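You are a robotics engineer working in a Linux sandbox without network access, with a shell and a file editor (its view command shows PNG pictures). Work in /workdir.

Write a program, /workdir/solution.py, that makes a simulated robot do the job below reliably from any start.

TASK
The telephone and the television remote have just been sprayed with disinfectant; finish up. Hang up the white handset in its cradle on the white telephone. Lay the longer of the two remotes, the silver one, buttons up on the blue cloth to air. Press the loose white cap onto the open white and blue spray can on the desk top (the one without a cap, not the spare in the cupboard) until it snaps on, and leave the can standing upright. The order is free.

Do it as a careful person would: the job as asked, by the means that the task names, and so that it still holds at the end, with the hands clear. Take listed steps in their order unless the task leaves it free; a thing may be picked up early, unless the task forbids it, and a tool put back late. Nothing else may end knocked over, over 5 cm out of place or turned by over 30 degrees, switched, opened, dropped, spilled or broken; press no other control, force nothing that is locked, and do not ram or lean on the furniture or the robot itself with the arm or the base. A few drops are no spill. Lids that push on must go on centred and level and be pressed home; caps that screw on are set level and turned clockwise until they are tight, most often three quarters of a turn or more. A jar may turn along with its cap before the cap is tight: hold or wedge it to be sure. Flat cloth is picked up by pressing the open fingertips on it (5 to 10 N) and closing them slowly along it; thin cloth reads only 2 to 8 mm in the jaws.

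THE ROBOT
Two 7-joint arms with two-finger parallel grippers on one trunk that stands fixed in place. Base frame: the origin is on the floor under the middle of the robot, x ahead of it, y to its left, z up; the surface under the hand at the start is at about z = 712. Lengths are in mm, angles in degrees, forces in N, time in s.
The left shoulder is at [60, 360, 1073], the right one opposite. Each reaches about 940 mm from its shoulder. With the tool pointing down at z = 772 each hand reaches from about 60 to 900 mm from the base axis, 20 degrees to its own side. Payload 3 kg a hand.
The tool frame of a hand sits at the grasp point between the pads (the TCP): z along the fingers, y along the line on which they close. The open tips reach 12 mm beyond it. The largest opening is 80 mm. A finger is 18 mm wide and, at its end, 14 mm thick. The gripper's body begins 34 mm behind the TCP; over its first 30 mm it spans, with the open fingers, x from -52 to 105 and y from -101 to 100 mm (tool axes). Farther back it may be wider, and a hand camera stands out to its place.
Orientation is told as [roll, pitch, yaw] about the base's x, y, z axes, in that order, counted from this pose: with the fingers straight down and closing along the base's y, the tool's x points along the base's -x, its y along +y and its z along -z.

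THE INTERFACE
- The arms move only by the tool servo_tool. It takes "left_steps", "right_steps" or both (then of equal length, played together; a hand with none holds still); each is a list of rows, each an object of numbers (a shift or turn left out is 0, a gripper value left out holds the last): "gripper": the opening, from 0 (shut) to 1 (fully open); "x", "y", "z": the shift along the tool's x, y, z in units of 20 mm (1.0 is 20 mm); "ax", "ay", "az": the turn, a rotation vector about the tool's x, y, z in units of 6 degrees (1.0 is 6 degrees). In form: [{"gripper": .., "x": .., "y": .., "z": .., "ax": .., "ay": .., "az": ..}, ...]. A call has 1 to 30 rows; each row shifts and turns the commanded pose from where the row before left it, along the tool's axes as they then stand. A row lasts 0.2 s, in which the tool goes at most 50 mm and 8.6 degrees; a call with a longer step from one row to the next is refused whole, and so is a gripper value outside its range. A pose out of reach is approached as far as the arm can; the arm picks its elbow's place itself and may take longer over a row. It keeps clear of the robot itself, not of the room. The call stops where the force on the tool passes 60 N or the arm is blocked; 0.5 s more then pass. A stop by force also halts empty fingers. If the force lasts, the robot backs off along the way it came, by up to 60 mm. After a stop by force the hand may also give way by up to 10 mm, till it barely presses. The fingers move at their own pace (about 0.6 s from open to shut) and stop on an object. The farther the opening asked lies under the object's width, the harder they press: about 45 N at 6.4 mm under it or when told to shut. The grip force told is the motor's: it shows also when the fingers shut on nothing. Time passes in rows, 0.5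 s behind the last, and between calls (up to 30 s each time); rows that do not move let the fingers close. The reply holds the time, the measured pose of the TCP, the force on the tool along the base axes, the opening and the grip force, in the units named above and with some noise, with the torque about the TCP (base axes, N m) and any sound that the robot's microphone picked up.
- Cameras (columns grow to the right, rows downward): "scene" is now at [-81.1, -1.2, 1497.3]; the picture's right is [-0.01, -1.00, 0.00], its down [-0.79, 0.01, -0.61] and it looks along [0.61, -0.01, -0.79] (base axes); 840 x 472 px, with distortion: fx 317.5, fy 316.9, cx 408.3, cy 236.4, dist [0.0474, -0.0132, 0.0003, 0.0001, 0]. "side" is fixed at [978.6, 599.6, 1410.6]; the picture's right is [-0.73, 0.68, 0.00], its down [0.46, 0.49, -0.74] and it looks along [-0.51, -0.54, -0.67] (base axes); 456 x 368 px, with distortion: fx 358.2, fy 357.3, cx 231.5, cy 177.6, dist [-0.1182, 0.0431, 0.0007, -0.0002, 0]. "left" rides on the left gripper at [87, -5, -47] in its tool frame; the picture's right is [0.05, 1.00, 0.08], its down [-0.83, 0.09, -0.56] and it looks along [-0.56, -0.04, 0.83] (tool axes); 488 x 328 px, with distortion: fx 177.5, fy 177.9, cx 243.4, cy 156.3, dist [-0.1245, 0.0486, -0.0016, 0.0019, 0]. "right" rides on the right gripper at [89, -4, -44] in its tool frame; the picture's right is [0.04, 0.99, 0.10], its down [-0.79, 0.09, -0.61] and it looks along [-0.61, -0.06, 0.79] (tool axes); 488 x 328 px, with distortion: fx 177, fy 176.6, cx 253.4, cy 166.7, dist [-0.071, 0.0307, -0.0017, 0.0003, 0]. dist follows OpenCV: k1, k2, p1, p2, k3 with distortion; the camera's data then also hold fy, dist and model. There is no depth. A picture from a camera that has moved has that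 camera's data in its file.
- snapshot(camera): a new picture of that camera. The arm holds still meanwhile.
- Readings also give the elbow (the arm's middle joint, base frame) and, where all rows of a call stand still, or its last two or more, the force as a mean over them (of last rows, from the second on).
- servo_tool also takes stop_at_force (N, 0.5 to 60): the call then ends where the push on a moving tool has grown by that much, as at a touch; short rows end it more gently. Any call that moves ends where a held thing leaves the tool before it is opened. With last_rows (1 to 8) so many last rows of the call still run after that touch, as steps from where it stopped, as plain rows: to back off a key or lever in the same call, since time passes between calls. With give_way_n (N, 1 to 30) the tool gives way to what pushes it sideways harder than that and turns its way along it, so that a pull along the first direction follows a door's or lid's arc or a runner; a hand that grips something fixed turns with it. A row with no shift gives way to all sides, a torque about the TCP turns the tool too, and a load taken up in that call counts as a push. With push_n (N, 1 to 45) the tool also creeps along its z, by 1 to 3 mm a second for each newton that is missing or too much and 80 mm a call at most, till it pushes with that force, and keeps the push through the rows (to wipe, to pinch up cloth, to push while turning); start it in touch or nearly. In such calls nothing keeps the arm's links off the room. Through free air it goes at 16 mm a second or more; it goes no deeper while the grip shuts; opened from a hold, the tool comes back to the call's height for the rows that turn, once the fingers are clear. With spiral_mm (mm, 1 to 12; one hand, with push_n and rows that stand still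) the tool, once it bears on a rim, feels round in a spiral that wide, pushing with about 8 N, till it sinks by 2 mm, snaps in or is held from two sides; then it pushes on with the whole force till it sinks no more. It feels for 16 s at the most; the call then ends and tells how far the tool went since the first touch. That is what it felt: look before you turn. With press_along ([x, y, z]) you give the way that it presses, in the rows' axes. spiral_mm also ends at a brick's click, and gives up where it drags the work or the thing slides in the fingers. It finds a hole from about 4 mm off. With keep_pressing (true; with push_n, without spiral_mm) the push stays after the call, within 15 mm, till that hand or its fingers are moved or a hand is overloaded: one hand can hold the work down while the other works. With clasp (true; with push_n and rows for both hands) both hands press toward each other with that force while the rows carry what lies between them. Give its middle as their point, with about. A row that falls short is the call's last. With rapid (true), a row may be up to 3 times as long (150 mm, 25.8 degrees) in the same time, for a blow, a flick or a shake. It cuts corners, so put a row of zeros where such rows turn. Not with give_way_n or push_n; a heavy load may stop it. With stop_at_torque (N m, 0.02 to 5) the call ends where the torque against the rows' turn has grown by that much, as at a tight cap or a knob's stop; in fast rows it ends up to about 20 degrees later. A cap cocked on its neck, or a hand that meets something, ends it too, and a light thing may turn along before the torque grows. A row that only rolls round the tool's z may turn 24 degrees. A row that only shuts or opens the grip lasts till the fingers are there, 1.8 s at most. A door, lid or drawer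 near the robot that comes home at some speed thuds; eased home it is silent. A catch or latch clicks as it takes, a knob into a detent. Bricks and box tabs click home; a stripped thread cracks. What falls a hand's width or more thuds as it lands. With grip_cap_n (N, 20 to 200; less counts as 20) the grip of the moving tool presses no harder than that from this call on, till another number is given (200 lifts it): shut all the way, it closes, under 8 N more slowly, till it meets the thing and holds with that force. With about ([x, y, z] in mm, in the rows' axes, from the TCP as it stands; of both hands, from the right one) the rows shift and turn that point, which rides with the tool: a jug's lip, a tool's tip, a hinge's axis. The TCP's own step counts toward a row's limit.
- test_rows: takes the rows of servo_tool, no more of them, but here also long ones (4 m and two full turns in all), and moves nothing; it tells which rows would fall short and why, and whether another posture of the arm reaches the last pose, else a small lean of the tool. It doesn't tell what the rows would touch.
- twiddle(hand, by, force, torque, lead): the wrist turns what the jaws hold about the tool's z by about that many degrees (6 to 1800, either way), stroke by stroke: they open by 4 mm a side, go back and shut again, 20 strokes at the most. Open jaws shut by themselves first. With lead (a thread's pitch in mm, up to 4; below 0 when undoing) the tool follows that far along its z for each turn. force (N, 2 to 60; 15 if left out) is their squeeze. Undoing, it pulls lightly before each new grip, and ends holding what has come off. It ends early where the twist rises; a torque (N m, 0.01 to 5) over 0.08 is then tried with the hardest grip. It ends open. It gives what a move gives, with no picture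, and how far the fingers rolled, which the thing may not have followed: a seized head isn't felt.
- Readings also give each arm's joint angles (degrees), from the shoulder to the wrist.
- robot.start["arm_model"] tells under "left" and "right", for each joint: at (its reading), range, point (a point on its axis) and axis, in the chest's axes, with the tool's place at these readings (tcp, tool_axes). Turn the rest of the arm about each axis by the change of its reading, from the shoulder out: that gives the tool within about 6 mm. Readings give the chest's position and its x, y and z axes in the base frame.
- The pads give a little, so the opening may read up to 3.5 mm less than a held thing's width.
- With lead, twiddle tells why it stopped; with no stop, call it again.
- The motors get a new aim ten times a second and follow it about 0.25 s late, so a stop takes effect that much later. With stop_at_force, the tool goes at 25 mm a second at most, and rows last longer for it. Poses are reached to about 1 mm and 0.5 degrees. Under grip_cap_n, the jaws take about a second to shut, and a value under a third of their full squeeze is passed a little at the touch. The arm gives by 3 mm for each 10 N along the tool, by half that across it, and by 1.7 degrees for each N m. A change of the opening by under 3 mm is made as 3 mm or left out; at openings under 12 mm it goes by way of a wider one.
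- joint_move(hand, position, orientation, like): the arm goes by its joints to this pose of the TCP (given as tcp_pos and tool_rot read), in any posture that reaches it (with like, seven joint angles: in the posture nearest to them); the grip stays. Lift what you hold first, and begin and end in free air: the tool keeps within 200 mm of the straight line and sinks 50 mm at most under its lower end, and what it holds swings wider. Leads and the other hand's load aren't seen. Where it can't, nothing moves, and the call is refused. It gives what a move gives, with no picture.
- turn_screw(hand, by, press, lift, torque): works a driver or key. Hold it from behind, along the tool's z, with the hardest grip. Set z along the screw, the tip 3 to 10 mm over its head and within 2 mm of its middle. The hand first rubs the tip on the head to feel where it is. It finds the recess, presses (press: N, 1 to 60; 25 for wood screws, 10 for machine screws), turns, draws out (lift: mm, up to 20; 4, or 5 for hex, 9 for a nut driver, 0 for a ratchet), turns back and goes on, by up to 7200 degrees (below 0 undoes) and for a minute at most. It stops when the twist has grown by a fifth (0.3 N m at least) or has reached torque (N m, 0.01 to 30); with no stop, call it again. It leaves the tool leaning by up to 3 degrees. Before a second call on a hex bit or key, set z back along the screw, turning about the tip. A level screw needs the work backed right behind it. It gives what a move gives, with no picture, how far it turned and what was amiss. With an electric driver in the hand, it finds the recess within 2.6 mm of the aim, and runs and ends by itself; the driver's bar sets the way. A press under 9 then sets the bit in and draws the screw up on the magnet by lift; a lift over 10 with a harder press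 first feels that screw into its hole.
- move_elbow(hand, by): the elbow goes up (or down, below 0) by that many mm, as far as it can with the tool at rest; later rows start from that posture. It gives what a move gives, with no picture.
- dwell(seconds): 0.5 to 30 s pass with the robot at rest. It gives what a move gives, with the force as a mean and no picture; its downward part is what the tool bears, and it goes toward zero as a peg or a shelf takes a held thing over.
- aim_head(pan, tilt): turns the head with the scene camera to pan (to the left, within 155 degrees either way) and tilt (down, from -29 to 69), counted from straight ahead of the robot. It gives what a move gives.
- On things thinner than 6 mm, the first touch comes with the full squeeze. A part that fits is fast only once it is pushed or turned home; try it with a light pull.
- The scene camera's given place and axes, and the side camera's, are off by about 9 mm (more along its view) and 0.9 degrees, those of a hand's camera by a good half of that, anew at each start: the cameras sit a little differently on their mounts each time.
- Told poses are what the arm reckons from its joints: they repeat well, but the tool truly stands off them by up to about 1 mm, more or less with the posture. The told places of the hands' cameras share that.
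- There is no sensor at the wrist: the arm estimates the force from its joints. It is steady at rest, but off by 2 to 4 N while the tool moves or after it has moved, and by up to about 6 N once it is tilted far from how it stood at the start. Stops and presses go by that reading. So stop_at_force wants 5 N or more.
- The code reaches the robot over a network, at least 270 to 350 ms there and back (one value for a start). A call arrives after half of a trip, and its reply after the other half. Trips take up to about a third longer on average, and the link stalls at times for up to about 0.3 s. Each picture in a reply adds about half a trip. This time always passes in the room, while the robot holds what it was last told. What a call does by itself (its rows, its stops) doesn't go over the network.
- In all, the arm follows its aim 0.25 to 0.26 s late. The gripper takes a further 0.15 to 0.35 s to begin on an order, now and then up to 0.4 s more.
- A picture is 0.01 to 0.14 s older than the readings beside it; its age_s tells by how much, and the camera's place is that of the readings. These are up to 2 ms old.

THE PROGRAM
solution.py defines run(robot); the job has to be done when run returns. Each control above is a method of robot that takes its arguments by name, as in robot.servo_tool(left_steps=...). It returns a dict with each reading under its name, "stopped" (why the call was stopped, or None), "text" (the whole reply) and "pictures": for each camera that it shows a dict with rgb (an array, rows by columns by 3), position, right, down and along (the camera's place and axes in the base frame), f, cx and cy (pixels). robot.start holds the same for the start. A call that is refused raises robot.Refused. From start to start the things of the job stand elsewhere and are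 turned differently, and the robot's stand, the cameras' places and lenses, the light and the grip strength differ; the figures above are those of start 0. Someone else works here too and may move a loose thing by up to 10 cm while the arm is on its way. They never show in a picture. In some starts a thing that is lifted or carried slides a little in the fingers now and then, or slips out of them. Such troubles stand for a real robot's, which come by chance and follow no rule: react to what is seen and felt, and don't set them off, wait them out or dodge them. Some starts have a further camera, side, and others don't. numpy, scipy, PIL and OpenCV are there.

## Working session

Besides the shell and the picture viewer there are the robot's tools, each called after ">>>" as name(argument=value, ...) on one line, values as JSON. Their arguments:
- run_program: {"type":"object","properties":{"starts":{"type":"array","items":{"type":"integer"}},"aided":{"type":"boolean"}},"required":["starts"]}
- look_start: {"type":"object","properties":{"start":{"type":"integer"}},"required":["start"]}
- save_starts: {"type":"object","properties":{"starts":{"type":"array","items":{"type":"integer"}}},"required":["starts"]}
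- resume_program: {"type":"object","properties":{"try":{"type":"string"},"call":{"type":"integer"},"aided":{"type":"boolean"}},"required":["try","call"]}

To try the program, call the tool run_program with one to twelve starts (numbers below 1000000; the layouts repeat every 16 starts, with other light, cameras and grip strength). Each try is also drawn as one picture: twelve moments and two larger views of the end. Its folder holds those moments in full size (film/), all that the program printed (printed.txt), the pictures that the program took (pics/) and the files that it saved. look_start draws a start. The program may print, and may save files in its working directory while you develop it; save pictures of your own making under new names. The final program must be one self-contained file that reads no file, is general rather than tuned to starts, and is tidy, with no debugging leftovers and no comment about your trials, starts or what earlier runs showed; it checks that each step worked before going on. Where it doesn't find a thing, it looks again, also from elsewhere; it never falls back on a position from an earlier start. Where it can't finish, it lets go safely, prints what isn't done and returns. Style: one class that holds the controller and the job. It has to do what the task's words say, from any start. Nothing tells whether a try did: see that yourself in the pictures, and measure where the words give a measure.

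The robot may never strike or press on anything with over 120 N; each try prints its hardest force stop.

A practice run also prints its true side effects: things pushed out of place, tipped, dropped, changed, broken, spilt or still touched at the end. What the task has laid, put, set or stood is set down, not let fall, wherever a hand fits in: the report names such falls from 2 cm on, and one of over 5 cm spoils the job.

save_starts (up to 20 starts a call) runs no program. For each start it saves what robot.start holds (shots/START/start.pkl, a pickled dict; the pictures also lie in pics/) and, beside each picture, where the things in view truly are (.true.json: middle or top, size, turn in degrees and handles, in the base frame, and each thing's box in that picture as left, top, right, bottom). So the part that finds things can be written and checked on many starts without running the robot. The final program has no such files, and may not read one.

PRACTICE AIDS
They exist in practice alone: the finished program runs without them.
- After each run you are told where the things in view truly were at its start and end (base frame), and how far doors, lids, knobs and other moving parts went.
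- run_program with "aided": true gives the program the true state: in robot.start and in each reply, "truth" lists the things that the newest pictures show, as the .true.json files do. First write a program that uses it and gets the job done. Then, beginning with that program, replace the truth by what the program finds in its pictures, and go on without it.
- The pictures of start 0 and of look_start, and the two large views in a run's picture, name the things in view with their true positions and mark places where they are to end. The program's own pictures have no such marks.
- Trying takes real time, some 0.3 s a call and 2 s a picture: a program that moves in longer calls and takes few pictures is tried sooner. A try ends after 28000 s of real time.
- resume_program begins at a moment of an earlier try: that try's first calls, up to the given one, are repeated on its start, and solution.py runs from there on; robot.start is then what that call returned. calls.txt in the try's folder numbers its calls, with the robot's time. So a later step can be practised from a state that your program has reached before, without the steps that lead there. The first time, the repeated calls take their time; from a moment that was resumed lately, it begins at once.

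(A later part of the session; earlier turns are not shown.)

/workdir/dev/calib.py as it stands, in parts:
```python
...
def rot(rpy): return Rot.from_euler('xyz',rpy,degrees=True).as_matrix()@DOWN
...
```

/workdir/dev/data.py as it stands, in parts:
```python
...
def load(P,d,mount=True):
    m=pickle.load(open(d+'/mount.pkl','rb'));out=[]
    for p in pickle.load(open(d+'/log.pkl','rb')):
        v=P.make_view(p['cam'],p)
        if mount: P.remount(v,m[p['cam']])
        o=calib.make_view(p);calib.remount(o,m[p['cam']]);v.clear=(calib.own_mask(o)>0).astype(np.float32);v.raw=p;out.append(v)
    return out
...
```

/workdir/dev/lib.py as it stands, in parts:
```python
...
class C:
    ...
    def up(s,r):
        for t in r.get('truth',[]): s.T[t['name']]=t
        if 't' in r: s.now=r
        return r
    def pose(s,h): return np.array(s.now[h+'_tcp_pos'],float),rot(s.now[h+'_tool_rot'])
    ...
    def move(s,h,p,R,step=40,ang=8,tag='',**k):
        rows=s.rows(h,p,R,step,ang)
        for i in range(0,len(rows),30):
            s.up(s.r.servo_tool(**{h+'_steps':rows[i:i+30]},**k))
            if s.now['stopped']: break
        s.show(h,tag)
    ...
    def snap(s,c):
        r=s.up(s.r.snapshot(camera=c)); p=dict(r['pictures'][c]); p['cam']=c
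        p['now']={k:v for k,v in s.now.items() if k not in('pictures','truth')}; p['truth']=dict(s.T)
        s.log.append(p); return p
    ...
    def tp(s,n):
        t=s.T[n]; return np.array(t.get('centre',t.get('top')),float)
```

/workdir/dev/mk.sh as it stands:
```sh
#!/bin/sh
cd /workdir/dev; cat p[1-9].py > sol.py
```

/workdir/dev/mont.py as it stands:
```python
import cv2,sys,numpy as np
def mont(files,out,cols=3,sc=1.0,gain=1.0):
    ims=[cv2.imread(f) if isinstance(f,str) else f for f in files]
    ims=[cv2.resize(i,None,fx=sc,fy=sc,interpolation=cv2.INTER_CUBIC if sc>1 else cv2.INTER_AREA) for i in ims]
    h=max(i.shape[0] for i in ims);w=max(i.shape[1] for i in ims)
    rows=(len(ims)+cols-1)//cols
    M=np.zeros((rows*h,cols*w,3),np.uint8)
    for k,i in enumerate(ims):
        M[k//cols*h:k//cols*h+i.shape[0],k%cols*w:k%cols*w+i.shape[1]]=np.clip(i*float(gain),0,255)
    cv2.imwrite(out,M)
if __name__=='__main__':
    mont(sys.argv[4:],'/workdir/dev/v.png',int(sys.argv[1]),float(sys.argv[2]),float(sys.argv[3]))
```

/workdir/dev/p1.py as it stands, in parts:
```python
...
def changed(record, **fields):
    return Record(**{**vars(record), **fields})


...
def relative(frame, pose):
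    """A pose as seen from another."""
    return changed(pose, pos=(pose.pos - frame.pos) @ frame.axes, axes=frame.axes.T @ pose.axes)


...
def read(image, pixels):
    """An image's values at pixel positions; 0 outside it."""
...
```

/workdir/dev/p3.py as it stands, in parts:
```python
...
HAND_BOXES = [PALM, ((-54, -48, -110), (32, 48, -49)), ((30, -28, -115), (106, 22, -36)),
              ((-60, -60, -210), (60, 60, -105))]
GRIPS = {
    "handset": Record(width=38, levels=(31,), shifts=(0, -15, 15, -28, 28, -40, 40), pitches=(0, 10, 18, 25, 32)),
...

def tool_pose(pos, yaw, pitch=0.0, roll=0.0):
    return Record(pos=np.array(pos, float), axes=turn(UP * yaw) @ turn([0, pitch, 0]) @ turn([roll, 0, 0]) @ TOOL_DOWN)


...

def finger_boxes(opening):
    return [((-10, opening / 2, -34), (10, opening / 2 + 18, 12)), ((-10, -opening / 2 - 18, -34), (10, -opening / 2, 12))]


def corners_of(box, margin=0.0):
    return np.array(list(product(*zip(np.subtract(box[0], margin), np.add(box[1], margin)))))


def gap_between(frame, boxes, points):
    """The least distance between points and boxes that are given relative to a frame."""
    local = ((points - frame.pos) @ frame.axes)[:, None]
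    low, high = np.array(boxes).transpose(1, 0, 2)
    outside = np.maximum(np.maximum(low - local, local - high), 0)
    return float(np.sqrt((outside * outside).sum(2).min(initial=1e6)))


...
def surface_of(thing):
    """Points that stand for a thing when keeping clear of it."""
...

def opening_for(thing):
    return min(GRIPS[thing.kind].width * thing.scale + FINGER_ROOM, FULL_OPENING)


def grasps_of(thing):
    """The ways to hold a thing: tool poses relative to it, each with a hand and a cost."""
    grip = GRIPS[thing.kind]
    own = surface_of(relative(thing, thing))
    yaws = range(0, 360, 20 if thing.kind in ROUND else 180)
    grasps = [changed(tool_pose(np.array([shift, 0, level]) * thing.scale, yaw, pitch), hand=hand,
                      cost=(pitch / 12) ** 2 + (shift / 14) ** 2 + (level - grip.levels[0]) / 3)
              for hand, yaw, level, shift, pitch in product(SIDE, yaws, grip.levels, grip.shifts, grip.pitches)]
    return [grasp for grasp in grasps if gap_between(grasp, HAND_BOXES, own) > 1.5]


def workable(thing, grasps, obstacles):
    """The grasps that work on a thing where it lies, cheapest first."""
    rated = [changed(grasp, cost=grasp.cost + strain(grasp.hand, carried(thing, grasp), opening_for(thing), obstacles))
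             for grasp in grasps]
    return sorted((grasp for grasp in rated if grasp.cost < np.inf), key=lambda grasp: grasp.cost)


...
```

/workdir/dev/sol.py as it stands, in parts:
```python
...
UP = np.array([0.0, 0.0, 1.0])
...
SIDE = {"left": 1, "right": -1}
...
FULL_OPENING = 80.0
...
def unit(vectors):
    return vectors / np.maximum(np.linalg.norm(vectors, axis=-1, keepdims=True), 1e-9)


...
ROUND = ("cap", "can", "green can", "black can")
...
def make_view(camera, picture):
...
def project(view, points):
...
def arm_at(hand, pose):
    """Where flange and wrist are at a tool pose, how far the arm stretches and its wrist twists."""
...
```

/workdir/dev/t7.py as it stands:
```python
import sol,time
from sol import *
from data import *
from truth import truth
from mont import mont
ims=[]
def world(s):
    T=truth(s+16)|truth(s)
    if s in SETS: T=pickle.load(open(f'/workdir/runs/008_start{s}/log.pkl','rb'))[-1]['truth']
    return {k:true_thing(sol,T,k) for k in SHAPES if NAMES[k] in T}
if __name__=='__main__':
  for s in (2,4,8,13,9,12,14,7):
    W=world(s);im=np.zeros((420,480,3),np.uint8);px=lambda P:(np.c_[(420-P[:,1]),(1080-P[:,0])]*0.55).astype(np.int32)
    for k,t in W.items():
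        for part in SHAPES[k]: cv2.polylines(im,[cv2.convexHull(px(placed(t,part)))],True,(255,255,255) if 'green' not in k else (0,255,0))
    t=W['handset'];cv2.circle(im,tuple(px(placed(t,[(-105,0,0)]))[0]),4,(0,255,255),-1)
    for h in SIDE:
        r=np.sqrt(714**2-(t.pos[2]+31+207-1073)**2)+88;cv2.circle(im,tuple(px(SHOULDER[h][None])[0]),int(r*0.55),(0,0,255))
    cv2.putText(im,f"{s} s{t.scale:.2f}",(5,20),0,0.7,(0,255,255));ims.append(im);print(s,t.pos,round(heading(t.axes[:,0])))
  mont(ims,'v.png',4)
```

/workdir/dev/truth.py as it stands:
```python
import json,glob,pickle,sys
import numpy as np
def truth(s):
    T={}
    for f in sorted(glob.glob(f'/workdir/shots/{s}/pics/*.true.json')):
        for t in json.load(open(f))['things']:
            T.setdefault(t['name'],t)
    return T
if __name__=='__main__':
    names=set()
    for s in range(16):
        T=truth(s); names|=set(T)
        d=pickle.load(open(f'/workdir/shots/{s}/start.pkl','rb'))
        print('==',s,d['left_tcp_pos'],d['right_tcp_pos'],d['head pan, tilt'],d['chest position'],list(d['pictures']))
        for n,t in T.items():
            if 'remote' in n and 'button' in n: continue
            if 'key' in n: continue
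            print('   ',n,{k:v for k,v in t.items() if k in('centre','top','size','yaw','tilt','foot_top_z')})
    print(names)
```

View /workdir/dev/v.png

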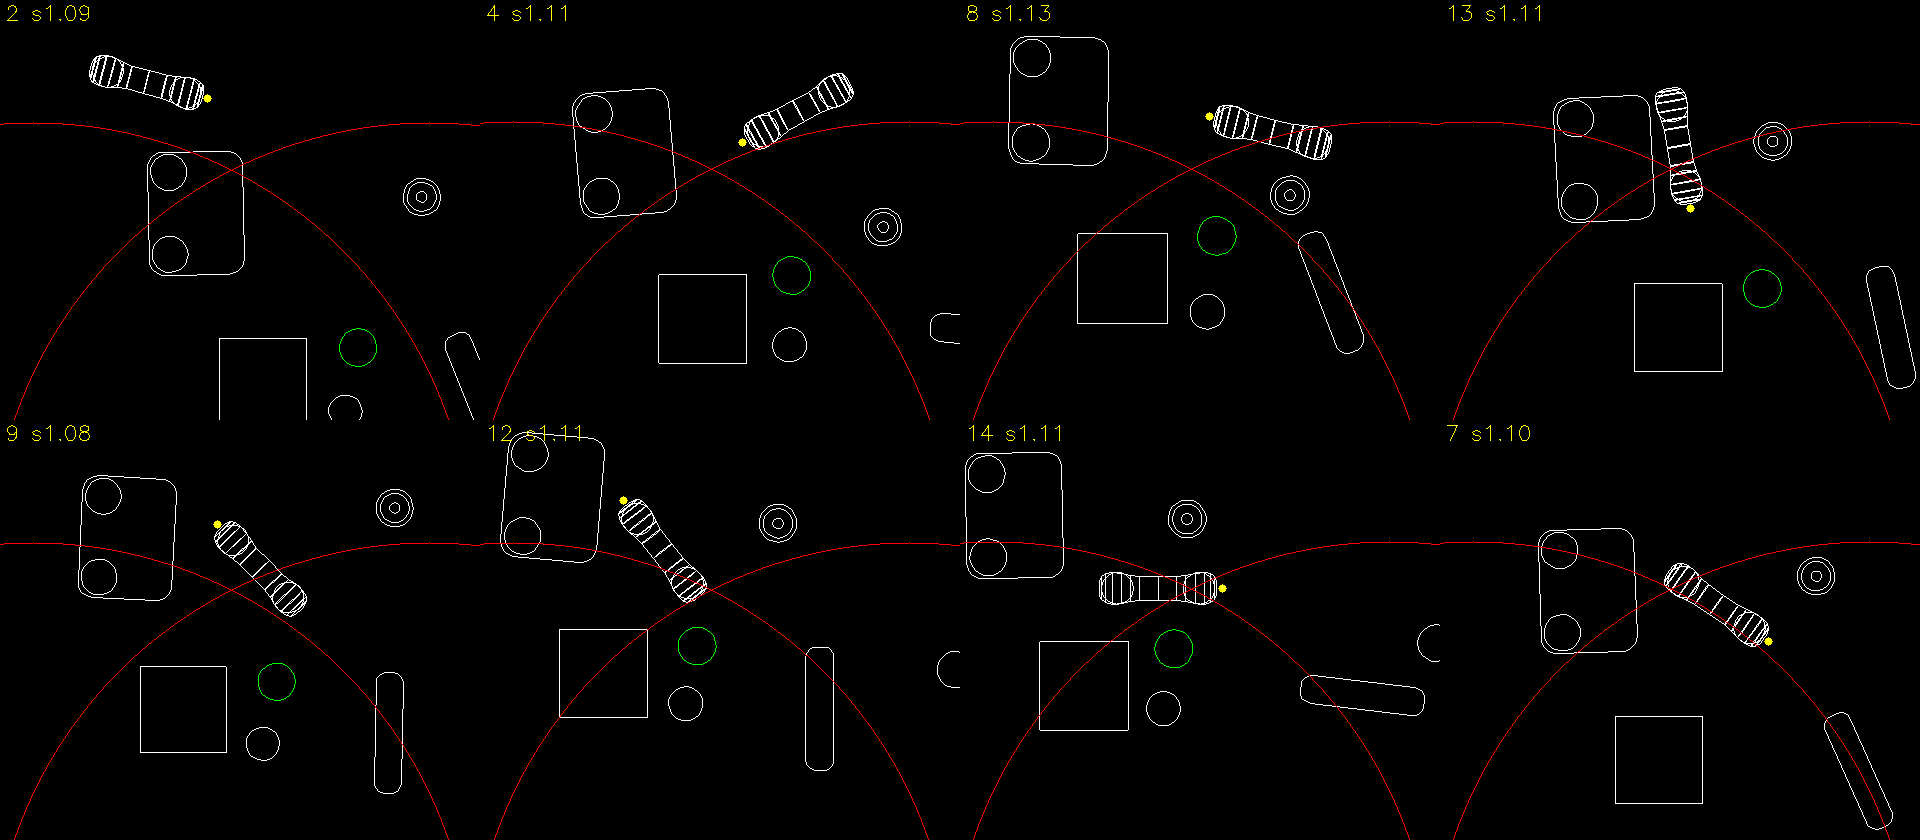

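```bash
cd /workdir/dev && python3 - <<'E'
s=open('p3.py').read()
i=s.index('GRIPS = {');j=s.index('def tool_pose')
s=s[:i]+'''# Where things may be held: places are (x, z, width), pitches lean the tool about its closing line.
GRIPS = {
    "handset": Record(places=[(0, 31, 38)] + [(side * x, z, width) for side in (1, -1) for x, z, width in
                                              ((15, 31, 38), (28, 31, 39), (38, 31, 42), (72, 27, 51))],
                      pitches=(0, 10, 18, 25, 32)),
    "remote": Record(places=[(x, 15, 46.5) for x in (0, -15, 15, -30, 30)], pitches=(0, 10, 20)),
    "cap": Record(places=[(0, 26, 53.5), (0, 31, 53.5)], pitches=(0, -15, 15, 25, 35, 45)),
}
FINGER_ROOM = 18.0


'''+s[j:]
i=s.index('def finger_boxes');j=s.index('def corners_of')
s=s[:i]+'''def finger_boxes(opening):
    return [np.sort([(-10, side * opening / 2, -34), (10, side * (opening / 2 + thickness), end)], 0)
            for side in (1, -1) for thickness, end in ((14, 12), (27, -12))]


'''+s[j:]
i=s.index('def opening_for');j=s.index('def workable')
s=s[:i]+'''def grasps_of(thing):
    """The ways to hold a thing: tool poses relative to it, each with a hand, an opening and a cost."""
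    grip = GRIPS[thing.kind]
    own = surface_of(relative(thing, thing))
    yaws = range(0, 360, 20 if thing.kind in ROUND else 180)
    grasps = [changed(tool_pose(np.array([x, 0, z]) * thing.scale, yaw, pitch), hand=hand, width=width * thing.scale,
                      opening=min(width * thing.scale + FINGER_ROOM, FULL_OPENING),
                      cost=(pitch / 12) ** 2 + (x / 12) ** 2 + abs(z - grip.places[0][1]) / 3)
              for hand, yaw, (x, z, width), pitch in product(SIDE, yaws, grip.places, grip.pitches)]
    return [grasp for grasp in grasps if gap_between(grasp, HAND_BOXES, own) > 1.5]


'''+s[j:]
s=s.replace("opening_for(thing)","grasp.opening")
open('p3.py','w').write(s)
E
./mk.sh; sed -i "s/for kind,base in((.*/for kind,base in(('handset','phone'),):/" t6.py; python3 t6.py
```

```text
0 handset 90  left c5 sh0 z31 [-145.    0.]->-181 st504/526 to [665. 323.] 0.1s
1 handset 99  left c13 sh0 z30 [-136.    0.]->4 st557/513 to [647. 380.] 0.1s
2 handset 0  None 0.0s
3 handset 37 RELAY 486 right c8 sh0 z31 [-14.   0.]->0 st659/663 to [688.  30.] 1.2s
4 handset 0  None 0.0s
5 handset 49  left c15 sh15 z31 [-80.   0.]->-175 st438/498 to [618. 307.] 0.0s
6 handset 41  left c14 sh0 z34 [-209.   25.]->-182 st654/687 to [906. 279.] 0.0s
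7 handset 23 RELAY 560 right c5 sh0 z34 [55.  0.]->30 st652/652 to [719. -28.] 0.9s
8 handset 0  None 0.0s
9 handset 6 RELAY 712 right c41 sh41 z34 [44.  0.]->90 st686/667 to [675. 114.] 0.3s
10 handset 96  left c3 sh0 z32 [29.  0.]->2 st560/524 to [667. 356.] 0.1s
11 handset 67  left c47 sh15 z32 [-164.   10.]->-6 st700/687 to [759. 191.] 0.0s
12 handset 3 RELAY 360 left c85 sh0 z34 [-142.   18.]->0 st712/656 to [ 574. -102.] 0.2s
13 handset 24  left c28 sh-17 z34 [-170.   25.]->-177 st683/577 to [789. 170.] 0.0s
14 handset 23 RELAY 404 left c39 sh42 z35 [-90.   0.]->-150 st672/644 to [ 576. -139.] 0.4s
15 handset 30  left c28 sh-28 z31 [-90.  18.]->-182 st692/490 to [687. 234.] 0.0s
```

```bash
cd /workdir/dev && cat > t3.py <<'E'
import sol,time
from sol import *
from data import *
from mont import mont
ims=[]
for s in (0,1,15):
  d=pickle.load(open(f'/workdir/shots/{s}/start.pkl','rb'))
  for cam in ('scene','side'):
    if cam not in d['pictures'] or (cam=='side' and s): continue
    v=make_view(cam,d['pictures'][cam]);im=np.clip(v.rgb[...,::-1]*1.5,0,255).astype(np.uint8).copy()
    for h in SIDE:
        p=Record(pos=np.array(d[h+'_tcp_pos']),axes=calib.rot(d[h+'_tool_rot']));a=arm_at(h,p);ax=unit(np.cross(p.axes[:,2],a.wrist-a.flange));e=np.array(d[h+'_elbow'])
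        if cam=='scene': print(h,ax)
        for c,r,col in ((a.flange,52,(0,0,255)),(a.wrist,52,(0,255,0)),(a.wrist+60*ax,52,(255,255,0)),(a.wrist-60*ax,52,(255,0,255))):
            n=unit(c-v.pos);u=unit(np.cross(n,UP));w=np.cross(n,u);t=np.linspace(0,6.283,30)[:,None]
            q=project(v,c+r*(u*np.cos(t)+w*np.sin(t)))
            if (q[:,0]!=-99).all(): cv2.polylines(im,[q.round().astype(np.int32)],True,col,1)
    ims.append(im)
mont(ims,'v.png',2)
E
python3 t3.py
```

```text
left [0.24 0.97 0.  ]
right [-0.42  0.91  0.  ]
left [0.05 1.   0.  ]
right [-0.25  0.97  0.  ]
left [0.14 0.99 0.  ]
right [-0.12  0.99  0.  ]
```

View /workdir/dev/v.png

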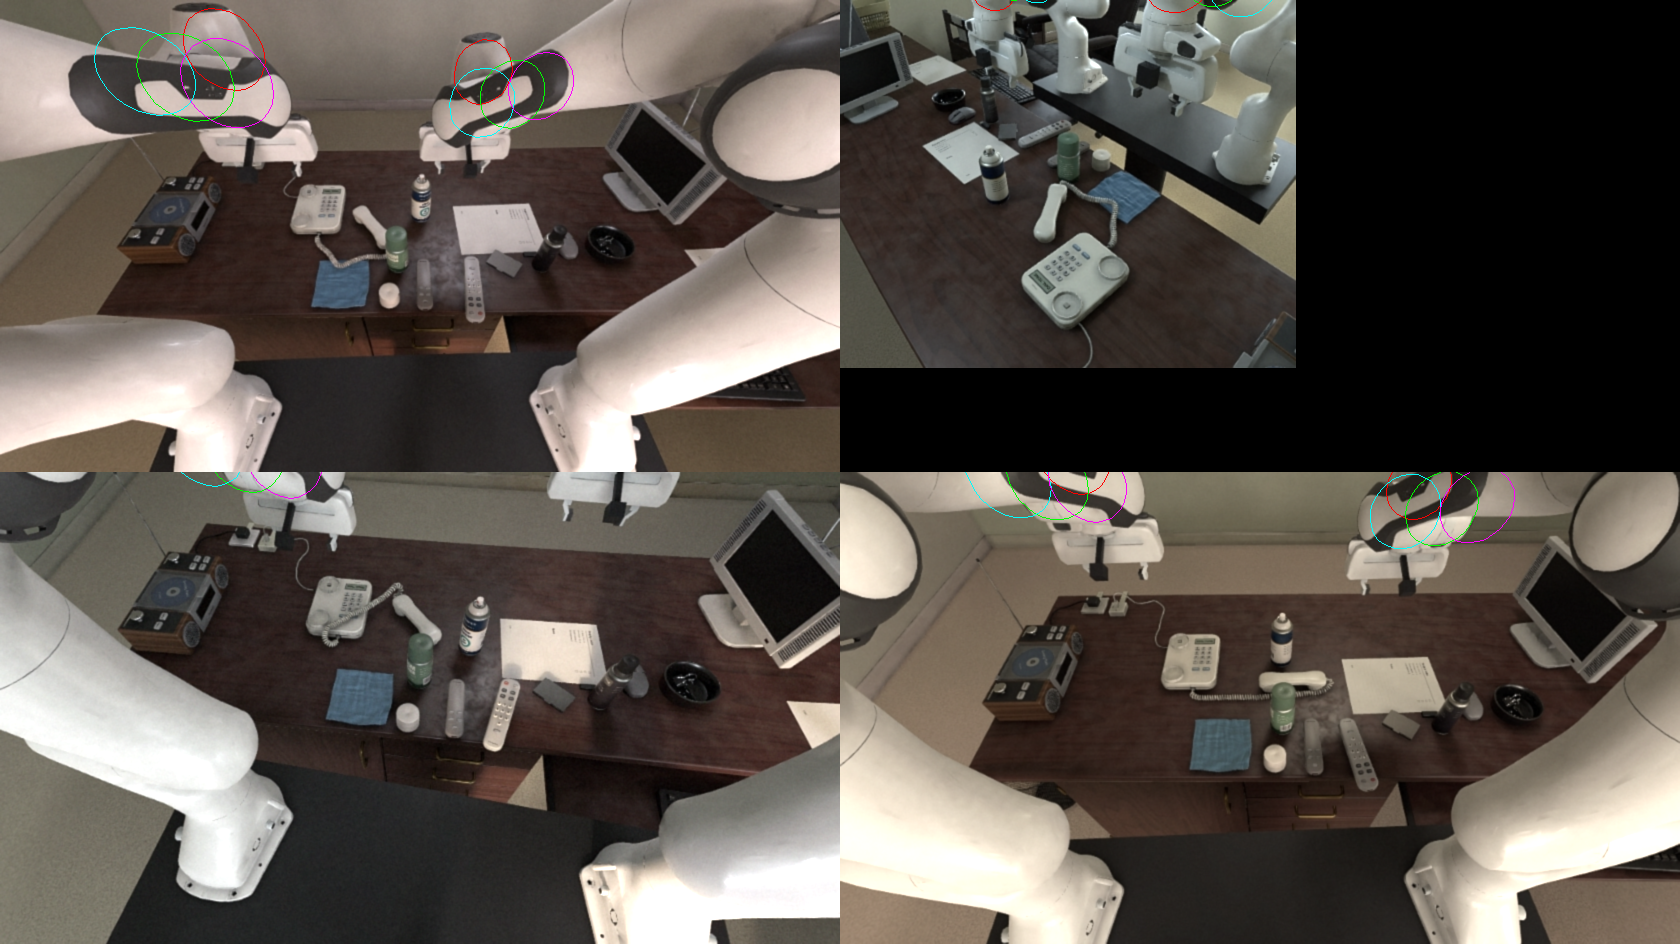

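```bash
cd /workdir && cp solution.py dev/collect.py
cat > solution.py <<'E'
import sys; sys.path.insert(0,'/workdir/dev')
from lib import *
HS='telephone handset'
def run(robot):
    c=C(robot);h='left'
    sys.stdout=open('out.txt','w')
    def hs():
        c.snap('left');t=c.T[HS];a=np.radians(t['yaw']+90);print('   HS',t['centre'],t['yaw'],t.get('tilt'));return c.tp(HS),np.array([np.cos(a),np.sin(a),0])
    c.move('right',[330,-600,1150],rot([0,0,0]))
    p,ax=hs();desk=c.T[HS]['foot_top_z'][0]
    for x,pitch,d,f in ((68,0,(-50,0),6),(68,45,(-40,-30),6),(-68,45,(0,40),10),(0,30,(30,0),6)):
        p,ax=hs();q=p+x*ax;R=rot([0,pitch,-200]);q=q-12*R[:,2]+R[:,0]*(9 if pitch else 0)
        c.move(h,[*q[:2],desk+150],R);c.grip(h,0);c.move(h,[*q[:2],desk+75],R)
        c.move(h,[*q[:2],desk+45],R,step=3,stop_at_force=5,tag='touch')
        print('   want',x,d)
        c.move(h,c.pose(h)[0]+[*d,0],R,step=5,tag='drag',push_n=f,press_along=(R.T@[0,0,-1.]).tolist())
        c.move(h,c.pose(h)[0]+[0,0,100],R)
    p,ax=hs();q=p-70*ax;R=rot([0,0,np.degrees(np.arctan2(ax[1],ax[0]))-180 if ax[1]>-0.5 else np.degrees(np.arctan2(ax[1],ax[0]))])
    c.grip(h,1);c.move(h,[*q[:2],desk+200],R);c.move(h,[*q[:2],desk+28],R,step=15);c.grip(h,0);hs()
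    c.move(h,[*q[:2],desk+70],R,step=10,tag='lift');hs();c.up(robot.dwell(seconds=5));hs();c.move(h,[*q[:2],desk+28],R,step=5);c.grip(h,1)
    c.move(h,[*q[:2],desk+300],R)
    robot.aim_head(pan=150,tilt=-29); robot.snapshot(camera='scene');sys.stdout.flush()
E
```

```text
(no output)
```

>>> run_program(starts=[10,26], aided=true)

```text
start 10: the program ran to its end; ended at 78 s after 46 calls; force stops 1, the hardest at 102 N; side effects: tv remote lies mostly off the cloth; picture: runs/009_start10/film.png
truly, at the start (base frame, mm): telephone handset middle [659.0, 146.0, 748.0], turned -61.0 degrees; telephone cradle top [667.0, 356.0, 759.0], turned -88.0 degrees; television remote middle [368.0, -198.0, 738.0], turned 177.0 degrees; blue screen cloth middle [381.0, 192.0, 730.0], its own corners [[455.0, 272.0, 730.0], [306.0, 266.0, 729.0], [312.0, 118.0, 729.0], [459.0, 123.0, 729.0]], 100% lying open; disinfectant spray can middle [623.0, -30.0, 808.0], turned -158.0 degrees; disinfectant spray button middle [623.0, -30.0, 899.0], slid to -0.0 (shut 0.0, open 2.0); green fogger cap middle [438.0, 43.0, 855.0], turned -117.0 degrees; coiled handset cord middle [514.0, 216.0, 738.0]; telephone redial key middle [619.0, 291.0, 761.0], slid to -0.0 (shut 0.0, open 2.0); telephone flash key middle [620.0, 260.0, 761.0], slid to -0.0 (shut 0.0, open 2.0); telephone star key middle [646.0, 296.0, 761.0], slid to -0.0 (shut 0.0, open 2.0); telephone number zero key middle [647.0, 276.0, 761.0], slid to -0.0 (shut 0.0, open 2.0); green fogger can middle [438.0, 43.0, 790.0], turned -117.0 degrees; telephone hash key middle [647.0, 256.0, 761.0], slid to -0.0 (shut 0.0, open 2.0); telephone number seven key middle [666.0, 297.0, 761.0], slid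 to -0.0 (shut 0.0, open 2.0); telephone number eight key middle [666.0, 277.0, 761.0], slid to -0.0 (shut 0.0, open 2.0)
truly, at the end (base frame, mm): telephone handset middle [659.0, 127.0, 748.0], turned -65.0 degrees; telephone cradle top [667.0, 356.0, 759.0], turned -88.0 degrees; television remote middle [368.0, -198.0, 738.0], turned 177.0 degrees; blue screen cloth middle [381.0, 192.0, 730.0], its own corners [[455.0, 272.0, 730.0], [306.0, 266.0, 729.0], [312.0, 118.0, 729.0], [459.0, 123.0, 729.0]], 100% lying open; disinfectant spray can middle [623.0, -30.0, 808.0], turned -158.0 degrees; telephone number nine key middle [667.0, 257.0, 761.0], slid to -0.0 (shut 0.0, open 2.0); telephone hash key middle [647.0, 256.0, 761.0], slid to -0.0 (shut 0.0, open 2.0); telephone number six key middle [686.0, 257.0, 761.0], slid to -0.0 (shut 0.0, open 2.0); disinfectant spray button middle [623.0, -30.0, 899.0], slid to -0.0 (shut 0.0, open 2.0); telephone number three key middle [706.0, 258.0, 761.0], slid to -0.0 (shut 0.0, open 2.0); telephone flash key middle [620.0, 260.0, 761.0], slid to -0.0 (shut 0.0, open 2.0); telephone number eight key middle [666.0, 277.0, 761.0], slid to -0.0 (shut 0.0, open 2.0); telephone number zero key middle [647.0, 276.0, 761.0], slid to -0.0 (shut 0.0, open 2.0); telephone number five key middle [686.0, 277.0, 761.0], slid to -0.0 (shut 0.0, open 2.0); telephone number two key middle [705.0, 278.0, 761.0], slid to -0.0 (shut 0.0, open 2.0); telephone redial key middle [619.0, 291.0, 761.0], slid to -0.0 (shut 0.0, open 2.0)
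truly, parts that move: disinfectant spray button slides from 0 (shut) to 2 (open) mm: -0 at the start, -0 to -0 on the way, -0 at the end; telephone redial key slides from 0 (shut) to 2 (open) mm: -0 at the start, -0 to -0 on the way, -0 at the end; telephone flash key slides from 0 (shut) to 2 (open) mm: -0 at the start, -0 to -0 on the way, -0 at the end; telephone star key slides from 0 (shut) to 2 (open) mm: -0 at the start, -0 to -0 on the way, -0 at the end; telephone number zero key slides from 0 (shut) to 2 (open) mm: -0 at the start, -0 to -0 on the way, -0 at the end; telephone hash key slides from 0 (shut) to 2 (open) mm: -0 at the start, -0 to -0 on the way, -0 at the end; telephone number seven key slides from 0 (shut) to 2 (open) mm: -0 at the start, -0 to -0 on the way, -0 at the end; telephone number eight key slides from 0 (shut) to 2 (open) mm: -0 at the start, -0 to -0 on the way, -0 at the end

start 26: the program ran to its end; ended at 79 s after 46 calls; force stops 1, the hardest at 88 N; side effects: tv remote lies mostly off the cloth; picture: runs/009_start26/film.png
truly, at the start (base frame, mm): telephone handset middle [659.0, 146.0, 748.0], turned -61.0 degrees; telephone cradle top [667.0, 356.0, 759.0], turned -88.0 degrees; television remote middle [368.0, -198.0, 738.0], turned 177.0 degrees; blue screen cloth middle [381.0, 192.0, 730.0], its own corners [[455.0, 272.0, 730.0], [306.0, 266.0, 729.0], [312.0, 118.0, 729.0], [459.0, 123.0, 729.0]], 100% lying open; disinfectant spray can middle [623.0, -30.0, 808.0], turned -158.0 degrees; disinfectant spray button middle [623.0, -30.0, 899.0], slid to -0.0 (shut 0.0, open 2.0); black cleaner cap middle [456.0, -400.0, 887.0], turned 177.0 degrees; telephone redial key middle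 [619.0, 291.0, 761.0], slid to -0.0 (shut 0.0, open 2.0); telephone flash key middle [620.0, 260.0, 761.0], slid to -0.0 (shut 0.0, open 2.0); telephone star key middle [646.0, 296.0, 761.0], slid to -0.0 (shut 0.0, open 2.0); telephone number zero key middle [647.0, 276.0, 761.0], slid to -0.0 (shut 0.0, open 2.0); telephone number seven key middle [666.0, 297.0, 761.0], slid to -0.0 (shut 0.0, open 2.0); telephone hash key middle [647.0, 256.0, 761.0], slid to -0.0 (shut 0.0, open 2.0); telephone number eight key middle [666.0, 277.0, 761.0], slid to -0.0 (shut 0.0, open 2.0); telephone number nine key middle [667.0, 257.0, 761.0], slid to -0.0 (shut 0.0, open 2.0); telephone number four key middle [685.0, 297.0, 761.0], slid to -0.0 (shut 0.0, open 2.0)
truly, at the end (base frame, mm): telephone handset middle [645.0, 120.0, 748.0], turned -67.0 degrees; telephone cradle top [667.0, 356.0, 759.0], turned -88.0 degrees; television remote middle [368.0, -198.0, 738.0], turned 177.0 degrees; blue screen cloth middle [381.0, 192.0, 730.0], its own corners [[455.0, 272.0, 730.0], [306.0, 266.0, 729.0], [312.0, 118.0, 729.0], [459.0, 123.0, 729.0]], 100% lying open; disinfectant spray can middle [623.0, -30.0, 808.0], turned -158.0 degrees; disinfectant spray button middle [623.0, -30.0, 899.0], slid to -0.0 (shut 0.0, open 2.0); telephone hash key middle [647.0, 256.0, 761.0], slid to -0.0 (shut 0.0, open 2.0); telephone number nine key middle [667.0, 257.0, 761.0], slid to -0.0 (shut 0.0, open 2.0); telephone flash key middle [620.0, 260.0, 761.0], slid to -0.0 (shut 0.0, open 2.0); telephone number six key middle [686.0, 257.0, 761.0], slid to -0.0 (shut 0.0, open 2.0); telephone number three key middle [706.0, 258.0, 761.0], slid to -0.0 (shut 0.0, open 2.0); telephone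 number zero key middle [647.0, 276.0, 761.0], slid to -0.0 (shut 0.0, open 2.0); telephone number eight key middle [666.0, 277.0, 761.0], slid to -0.0 (shut 0.0, open 2.0); telephone number five key middle [686.0, 277.0, 761.0], slid to -0.0 (shut 0.0, open 2.0); telephone number two key middle [705.0, 278.0, 761.0], slid to -0.0 (shut 0.0, open 2.0); telephone redial key middle [619.0, 291.0, 761.0], slid to -0.0 (shut 0.0, open 2.0)
truly, parts that move: disinfectant spray button slides from 0 (shut) to 2 (open) mm: -0 at the start, -0 to -0 on the way, -0 at the end; telephone redial key slides from 0 (shut) to 2 (open) mm: -0 at the start, -0 to -0 on the way, -0 at the end; telephone flash key slides from 0 (shut) to 2 (open) mm: -0 at the start, -0 to -0 on the way, -0 at the end; telephone star key slides from 0 (shut) to 2 (open) mm: -0 at the start, -0 to -0 on the way, -0 at the end; telephone number zero key slides from 0 (shut) to 2 (open) mm: -0 at the start, -0 to -0 on the way, -0 at the end; telephone number seven key slides from 0 (shut) to 2 (open) mm: -0 at the start, -0 to -0 on the way, -0 at the end; telephone hash key slides from 0 (shut) to 2 (open) mm: -0 at the start, -0 to -0 on the way, -0 at the end; telephone number eight key slides from 0 (shut) to 2 (open) mm: -0 at the start, -0 to -0 on the way, -0 at the end
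```

```bash
cd /workdir && cut -c1-190 runs/009_start10/out.txt; grep "HS\|drag\|want" runs/009_start26/out.txt | cut -c1-150
```

```text
 3.7 right [328.8, -599.4, 1148.9] [0.0, -0.2, 0.0] F [0.8, 2.0, 0.5] w 80.1 0.1  
   HS [659.0, 146.0, 748.0] -61.0 0
   HS [659.0, 146.0, 748.0] -61.0 0
 10.2 left [688.0, 193.3, 891.9] [0.0, 0.1, 142.4] F [0.3, -1.5, 0.3] w 80.1 0.2  {'left hand out of reach, approached as far as the arm can': 'row 19 (row 19: joint 7 at its end (1 is at th
grip 12.6 left [688.5, 192.3, 891.7] [-0.1, 0.1, 142.4] F [-0.2, 0.1, -0.2] w 0.0 36.5  
 13.7 left [688.4, 192.4, 891.0] [-0.1, 0.1, 142.4] F [0.5, -0.5, 1.4] w 0.0 36.6  {'left hand out of reach, approached as far as the arm can': 'row 1 (row 1: joint 7 at its end (1 is at the
touch 23.7 left [684.8, 140.4, 847.6] [0.4, 1.7, 138.1] F [-0.6, 1.4, 0.8] w 0.0 36.7  
   want 68 (-50, 0)
drag 24.7 left [684.1, 140.9, 847.4] [0.4, 1.7, 138.1] F [-1.4, 0.1, 0.7] w 0.0 36.5  {'left hand out of reach, approached as far as the arm can': 'row 1 (row 1: joint 7 at its end (1 is at 
 25.7 left [684.1, 140.9, 847.5] [0.4, 1.7, 138.1] F [0.6, 0.4, 1.2] w 0.0 36.9  {'left hand out of reach, approached as far as the arm can': 'row 1 (row 1: joint 7 at its end (1 is at the s
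   HS [659.0, 146.0, 748.0] -61.0 0
 28.4 left [716.5, 179.5, 875.4] [0.3, 45.2, 160.2] F [-1.4, -1.0, -1.1] w 0.0 36.6  
grip 29.4 left [716.6, 179.5, 875.5] [0.2, 45.1, 160.1] F [-1.2, -0.5, -1.1] w 0.0 36.1  
 30.6 left [716.3, 180.0, 801.0] [0.2, 45.2, 160.1] F [0.6, -0.1, 0.3] w 0.0 36.6  
touch 33.3 left [716.7, 180.3, 783.1] [-0.3, 44.8, 159.8] F [-0.3, 1.3, -0.6] w 0.0 36.3 stopped in row 9 (left hand): the force on the tool changed by as much as w 
   want 68 (-40, -30)
drag 36.1 left [677.6, 150.6, 783.4] [-0.5, 44.9, 159.6] F [1.3, 1.9, 4.5] w 0.0 37.2  
 37.5 left [677.0, 150.7, 880.6] [0.1, 45.0, 159.9] F [-1.5, 0.4, -0.8] w 0.0 36.4  
   HS [632.0, 127.0, 748.0] -62.0 0
 39.8 left [570.2, 95.9, 877.5] [0.5, 45.1, 160.4] F [-0.9, -0.1, -0.8] w 0.0 36.5  
grip 40.9 left [570.3, 95.7, 877.5] [0.5, 45.0, 160.4] F [-1.1, -0.5, -0.6] w 0.0 36.8  
 42.2 left [571.4, 95.1, 831.9] [1.4, 45.2, 161.6] F [-0.9, 0.5, -0.5] w 10.1 0.0 stopped in row 2 (left hand): the force on the tool passed its limit at 102 {'stops so far': '1, the hardest
touch 43.4 left [571.3, 95.1, 831.2] [1.2, 45.3, 161.5] F [-1.3, -0.9, 0.0] w 0.0 0.1 stopped in row 2 (left hand): the force on the tool changed by as much as w {'stops so far': '1, the har
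   want -68 (0, 40)
drag 45.8 left [571.7, 135.3, 830.8] [2.7, 43.6, 161.9] F [3.3, -1.3, 10.6] w 0.0 0.1  {'stops so far': '1, the hardest at 102 N'}
 47.2 left [568.1, 132.1, 926.9] [-3.2, 46.0, 157.6] F [-1.1, 0.2, -1.7] w 0.0 0.0  {'stops so far': '1, the hardest at 102 N'}
   HS [632.0, 127.0, 748.0] -62.0 0
 49.1 left [633.9, 126.1, 876.2] [0.4, 30.2, 160.1] F [-0.8, 1.1, 0.5] w 0.0 0.1  {'stops so far': '1, the hardest at 102 N'}
grip 50.0 left [633.9, 126.6, 876.4] [0.3, 30.4, 160.0] F [-0.5, 0.5, 0.1] w 0.0 0.0  {'stops so far': '1, the hardest at 102 N'}
 51.3 left [633.6, 127.2, 800.3] [-0.1, 30.1, 159.8] F [0.1, -0.2, 1.3] w 0.0 0.1  {'stops so far': '1, the hardest at 102 N'}
touch 53.7 left [634.2, 125.9, 784.0] [-0.1, 30.1, 159.8] F [-0.5, 0.5, 1.5] w 0.0 0.1 stopped in row 8 (left hand): the force on the tool changed by as much as w {'stops so far': '1, the ha
   want 0 (30, 0)
drag 55.8 left [663.8, 125.8, 783.8] [0.1, 29.9, 160.2] F [-3.6, 0.0, 7.0] w 0.0 0.0  {'stops so far': '1, the hardest at 102 N'}
 57.2 left [664.8, 126.0, 853.2] [0.0, 29.9, 160.2] F [0.2, -0.6, 0.7] w 0.0 0.2  {'left hand out of reach, approached as far as the arm can': 'row 3 (row 3: joint 7 at its end (1 is at the 
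   HS [659.0, 127.0, 748.0] -65.0 0
grip 59.3 left [664.5, 125.4, 853.1] [0.1, 29.8, 160.2] F [-0.8, 0.0, 0.2] w 80.1 0.0  {'stops so far': '1, the hardest at 102 N'}
 60.3 left [664.5, 125.5, 853.1] [0.1, 29.8, 160.2] F [-0.9, 0.0, 0.3] w 80.1 0.1  {'left hand out of reach, approached as far as the arm can': 'row 1 (row 1: joint 7 at its end (1 is at the
 61.3 left [664.5, 125.5, 853.1] [0.1, 29.8, 160.2] F [-0.8, 0.0, 0.2] w 80.1 0.0  {'left hand out of reach, approached as far as the arm can': 'row 1 (row 1: joint 7 at its end (1 is at the
grip 63.0 left [664.5, 125.4, 853.1] [0.1, 29.8, 160.2] F [-0.9, 0.0, 0.2] w 0.0 40.2  {'stops so far': '1, the hardest at 102 N'}
   HS [659.0, 127.0, 748.0] -65.0 0
lift 64.6 left [664.5, 125.4, 853.1] [0.1, 29.8, 160.2] F [-0.8, 0.0, 0.2] w 0.0 39.8  {'left hand out of reach, approached as far as the arm can': 'row 1 (row 1: joint 7 at its end (1 is at
   HS [659.0, 127.0, 748.0] -65.0 0
   HS [659.0, 127.0, 748.0] -65.0 0
 72.3 left [664.4, 125.4, 853.2] [0.1, 29.8, 160.2] F [-0.6, -1.0, -0.9] w 0.0 40.5  {'left hand out of reach, approached as far as the arm can': 'row 1 (row 1: joint 7 at its end (1 is at t
grip 73.9 left [663.8, 125.6, 852.9] [0.1, 29.8, 160.2] F [-0.9, -0.8, -0.6] w 80.1 0.1  {'stops so far': '1, the hardest at 102 N'}
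 74.9 left [662.7, 126.3, 854.3] [0.5, 30.1, 160.9] F [-1.0, -0.8, -0.6] w 80.1 0.1  {'left hand out of reach, approached as far as the arm can': 'row 1 (row 1: joint 7 at its end (1 is at t
   HS [659.0, 146.0, 748.0] -61.0 0
   HS [659.0, 146.0, 748.0] -61.0 0
   want 68 (-50, 0)
drag 24.3 left [688.5, 146.5, 849.9] [0.6, 1.1, 137.8] F [0.8, 0.0, 0.4] w 0.0 25.2  {'left hand out of reach, approached as far as the arm can': 'row
   HS [659.0, 146.0, 748.0] -61.0 0
   want 68 (-40, -30)
drag 35.5 left [677.9, 149.3, 783.9] [-0.1, 45.4, 160.3] F [0.2, 3.7, 5.7] w 0.0 25.0  
   HS [618.0, 120.0, 748.0] -65.0 0
   want -68 (0, 40)
drag 45.2 left [557.1, 127.1, 836.9] [3.5, 43.1, 163.2] F [2.5, -0.6, 20.5] w 0.0 0.0  {'stops so far': '1, the hardest at 88 N'}
   HS [618.0, 120.0, 748.0] -65.0 0
   want 0 (30, 0)
drag 55.1 left [650.0, 119.1, 784.9] [0.1, 29.8, 159.8] F [-2.8, 2.6, 5.4] w 0.0 0.0  {'stops so far': '1, the hardest at 88 N'}
   HS [645.0, 120.0, 748.0] -67.0 0
   HS [645.0, 120.0, 748.0] -67.0 0
   HS [645.0, 120.0, 748.0] -67.0 0
   HS [645.0, 120.0, 748.0] -67.0 0
```

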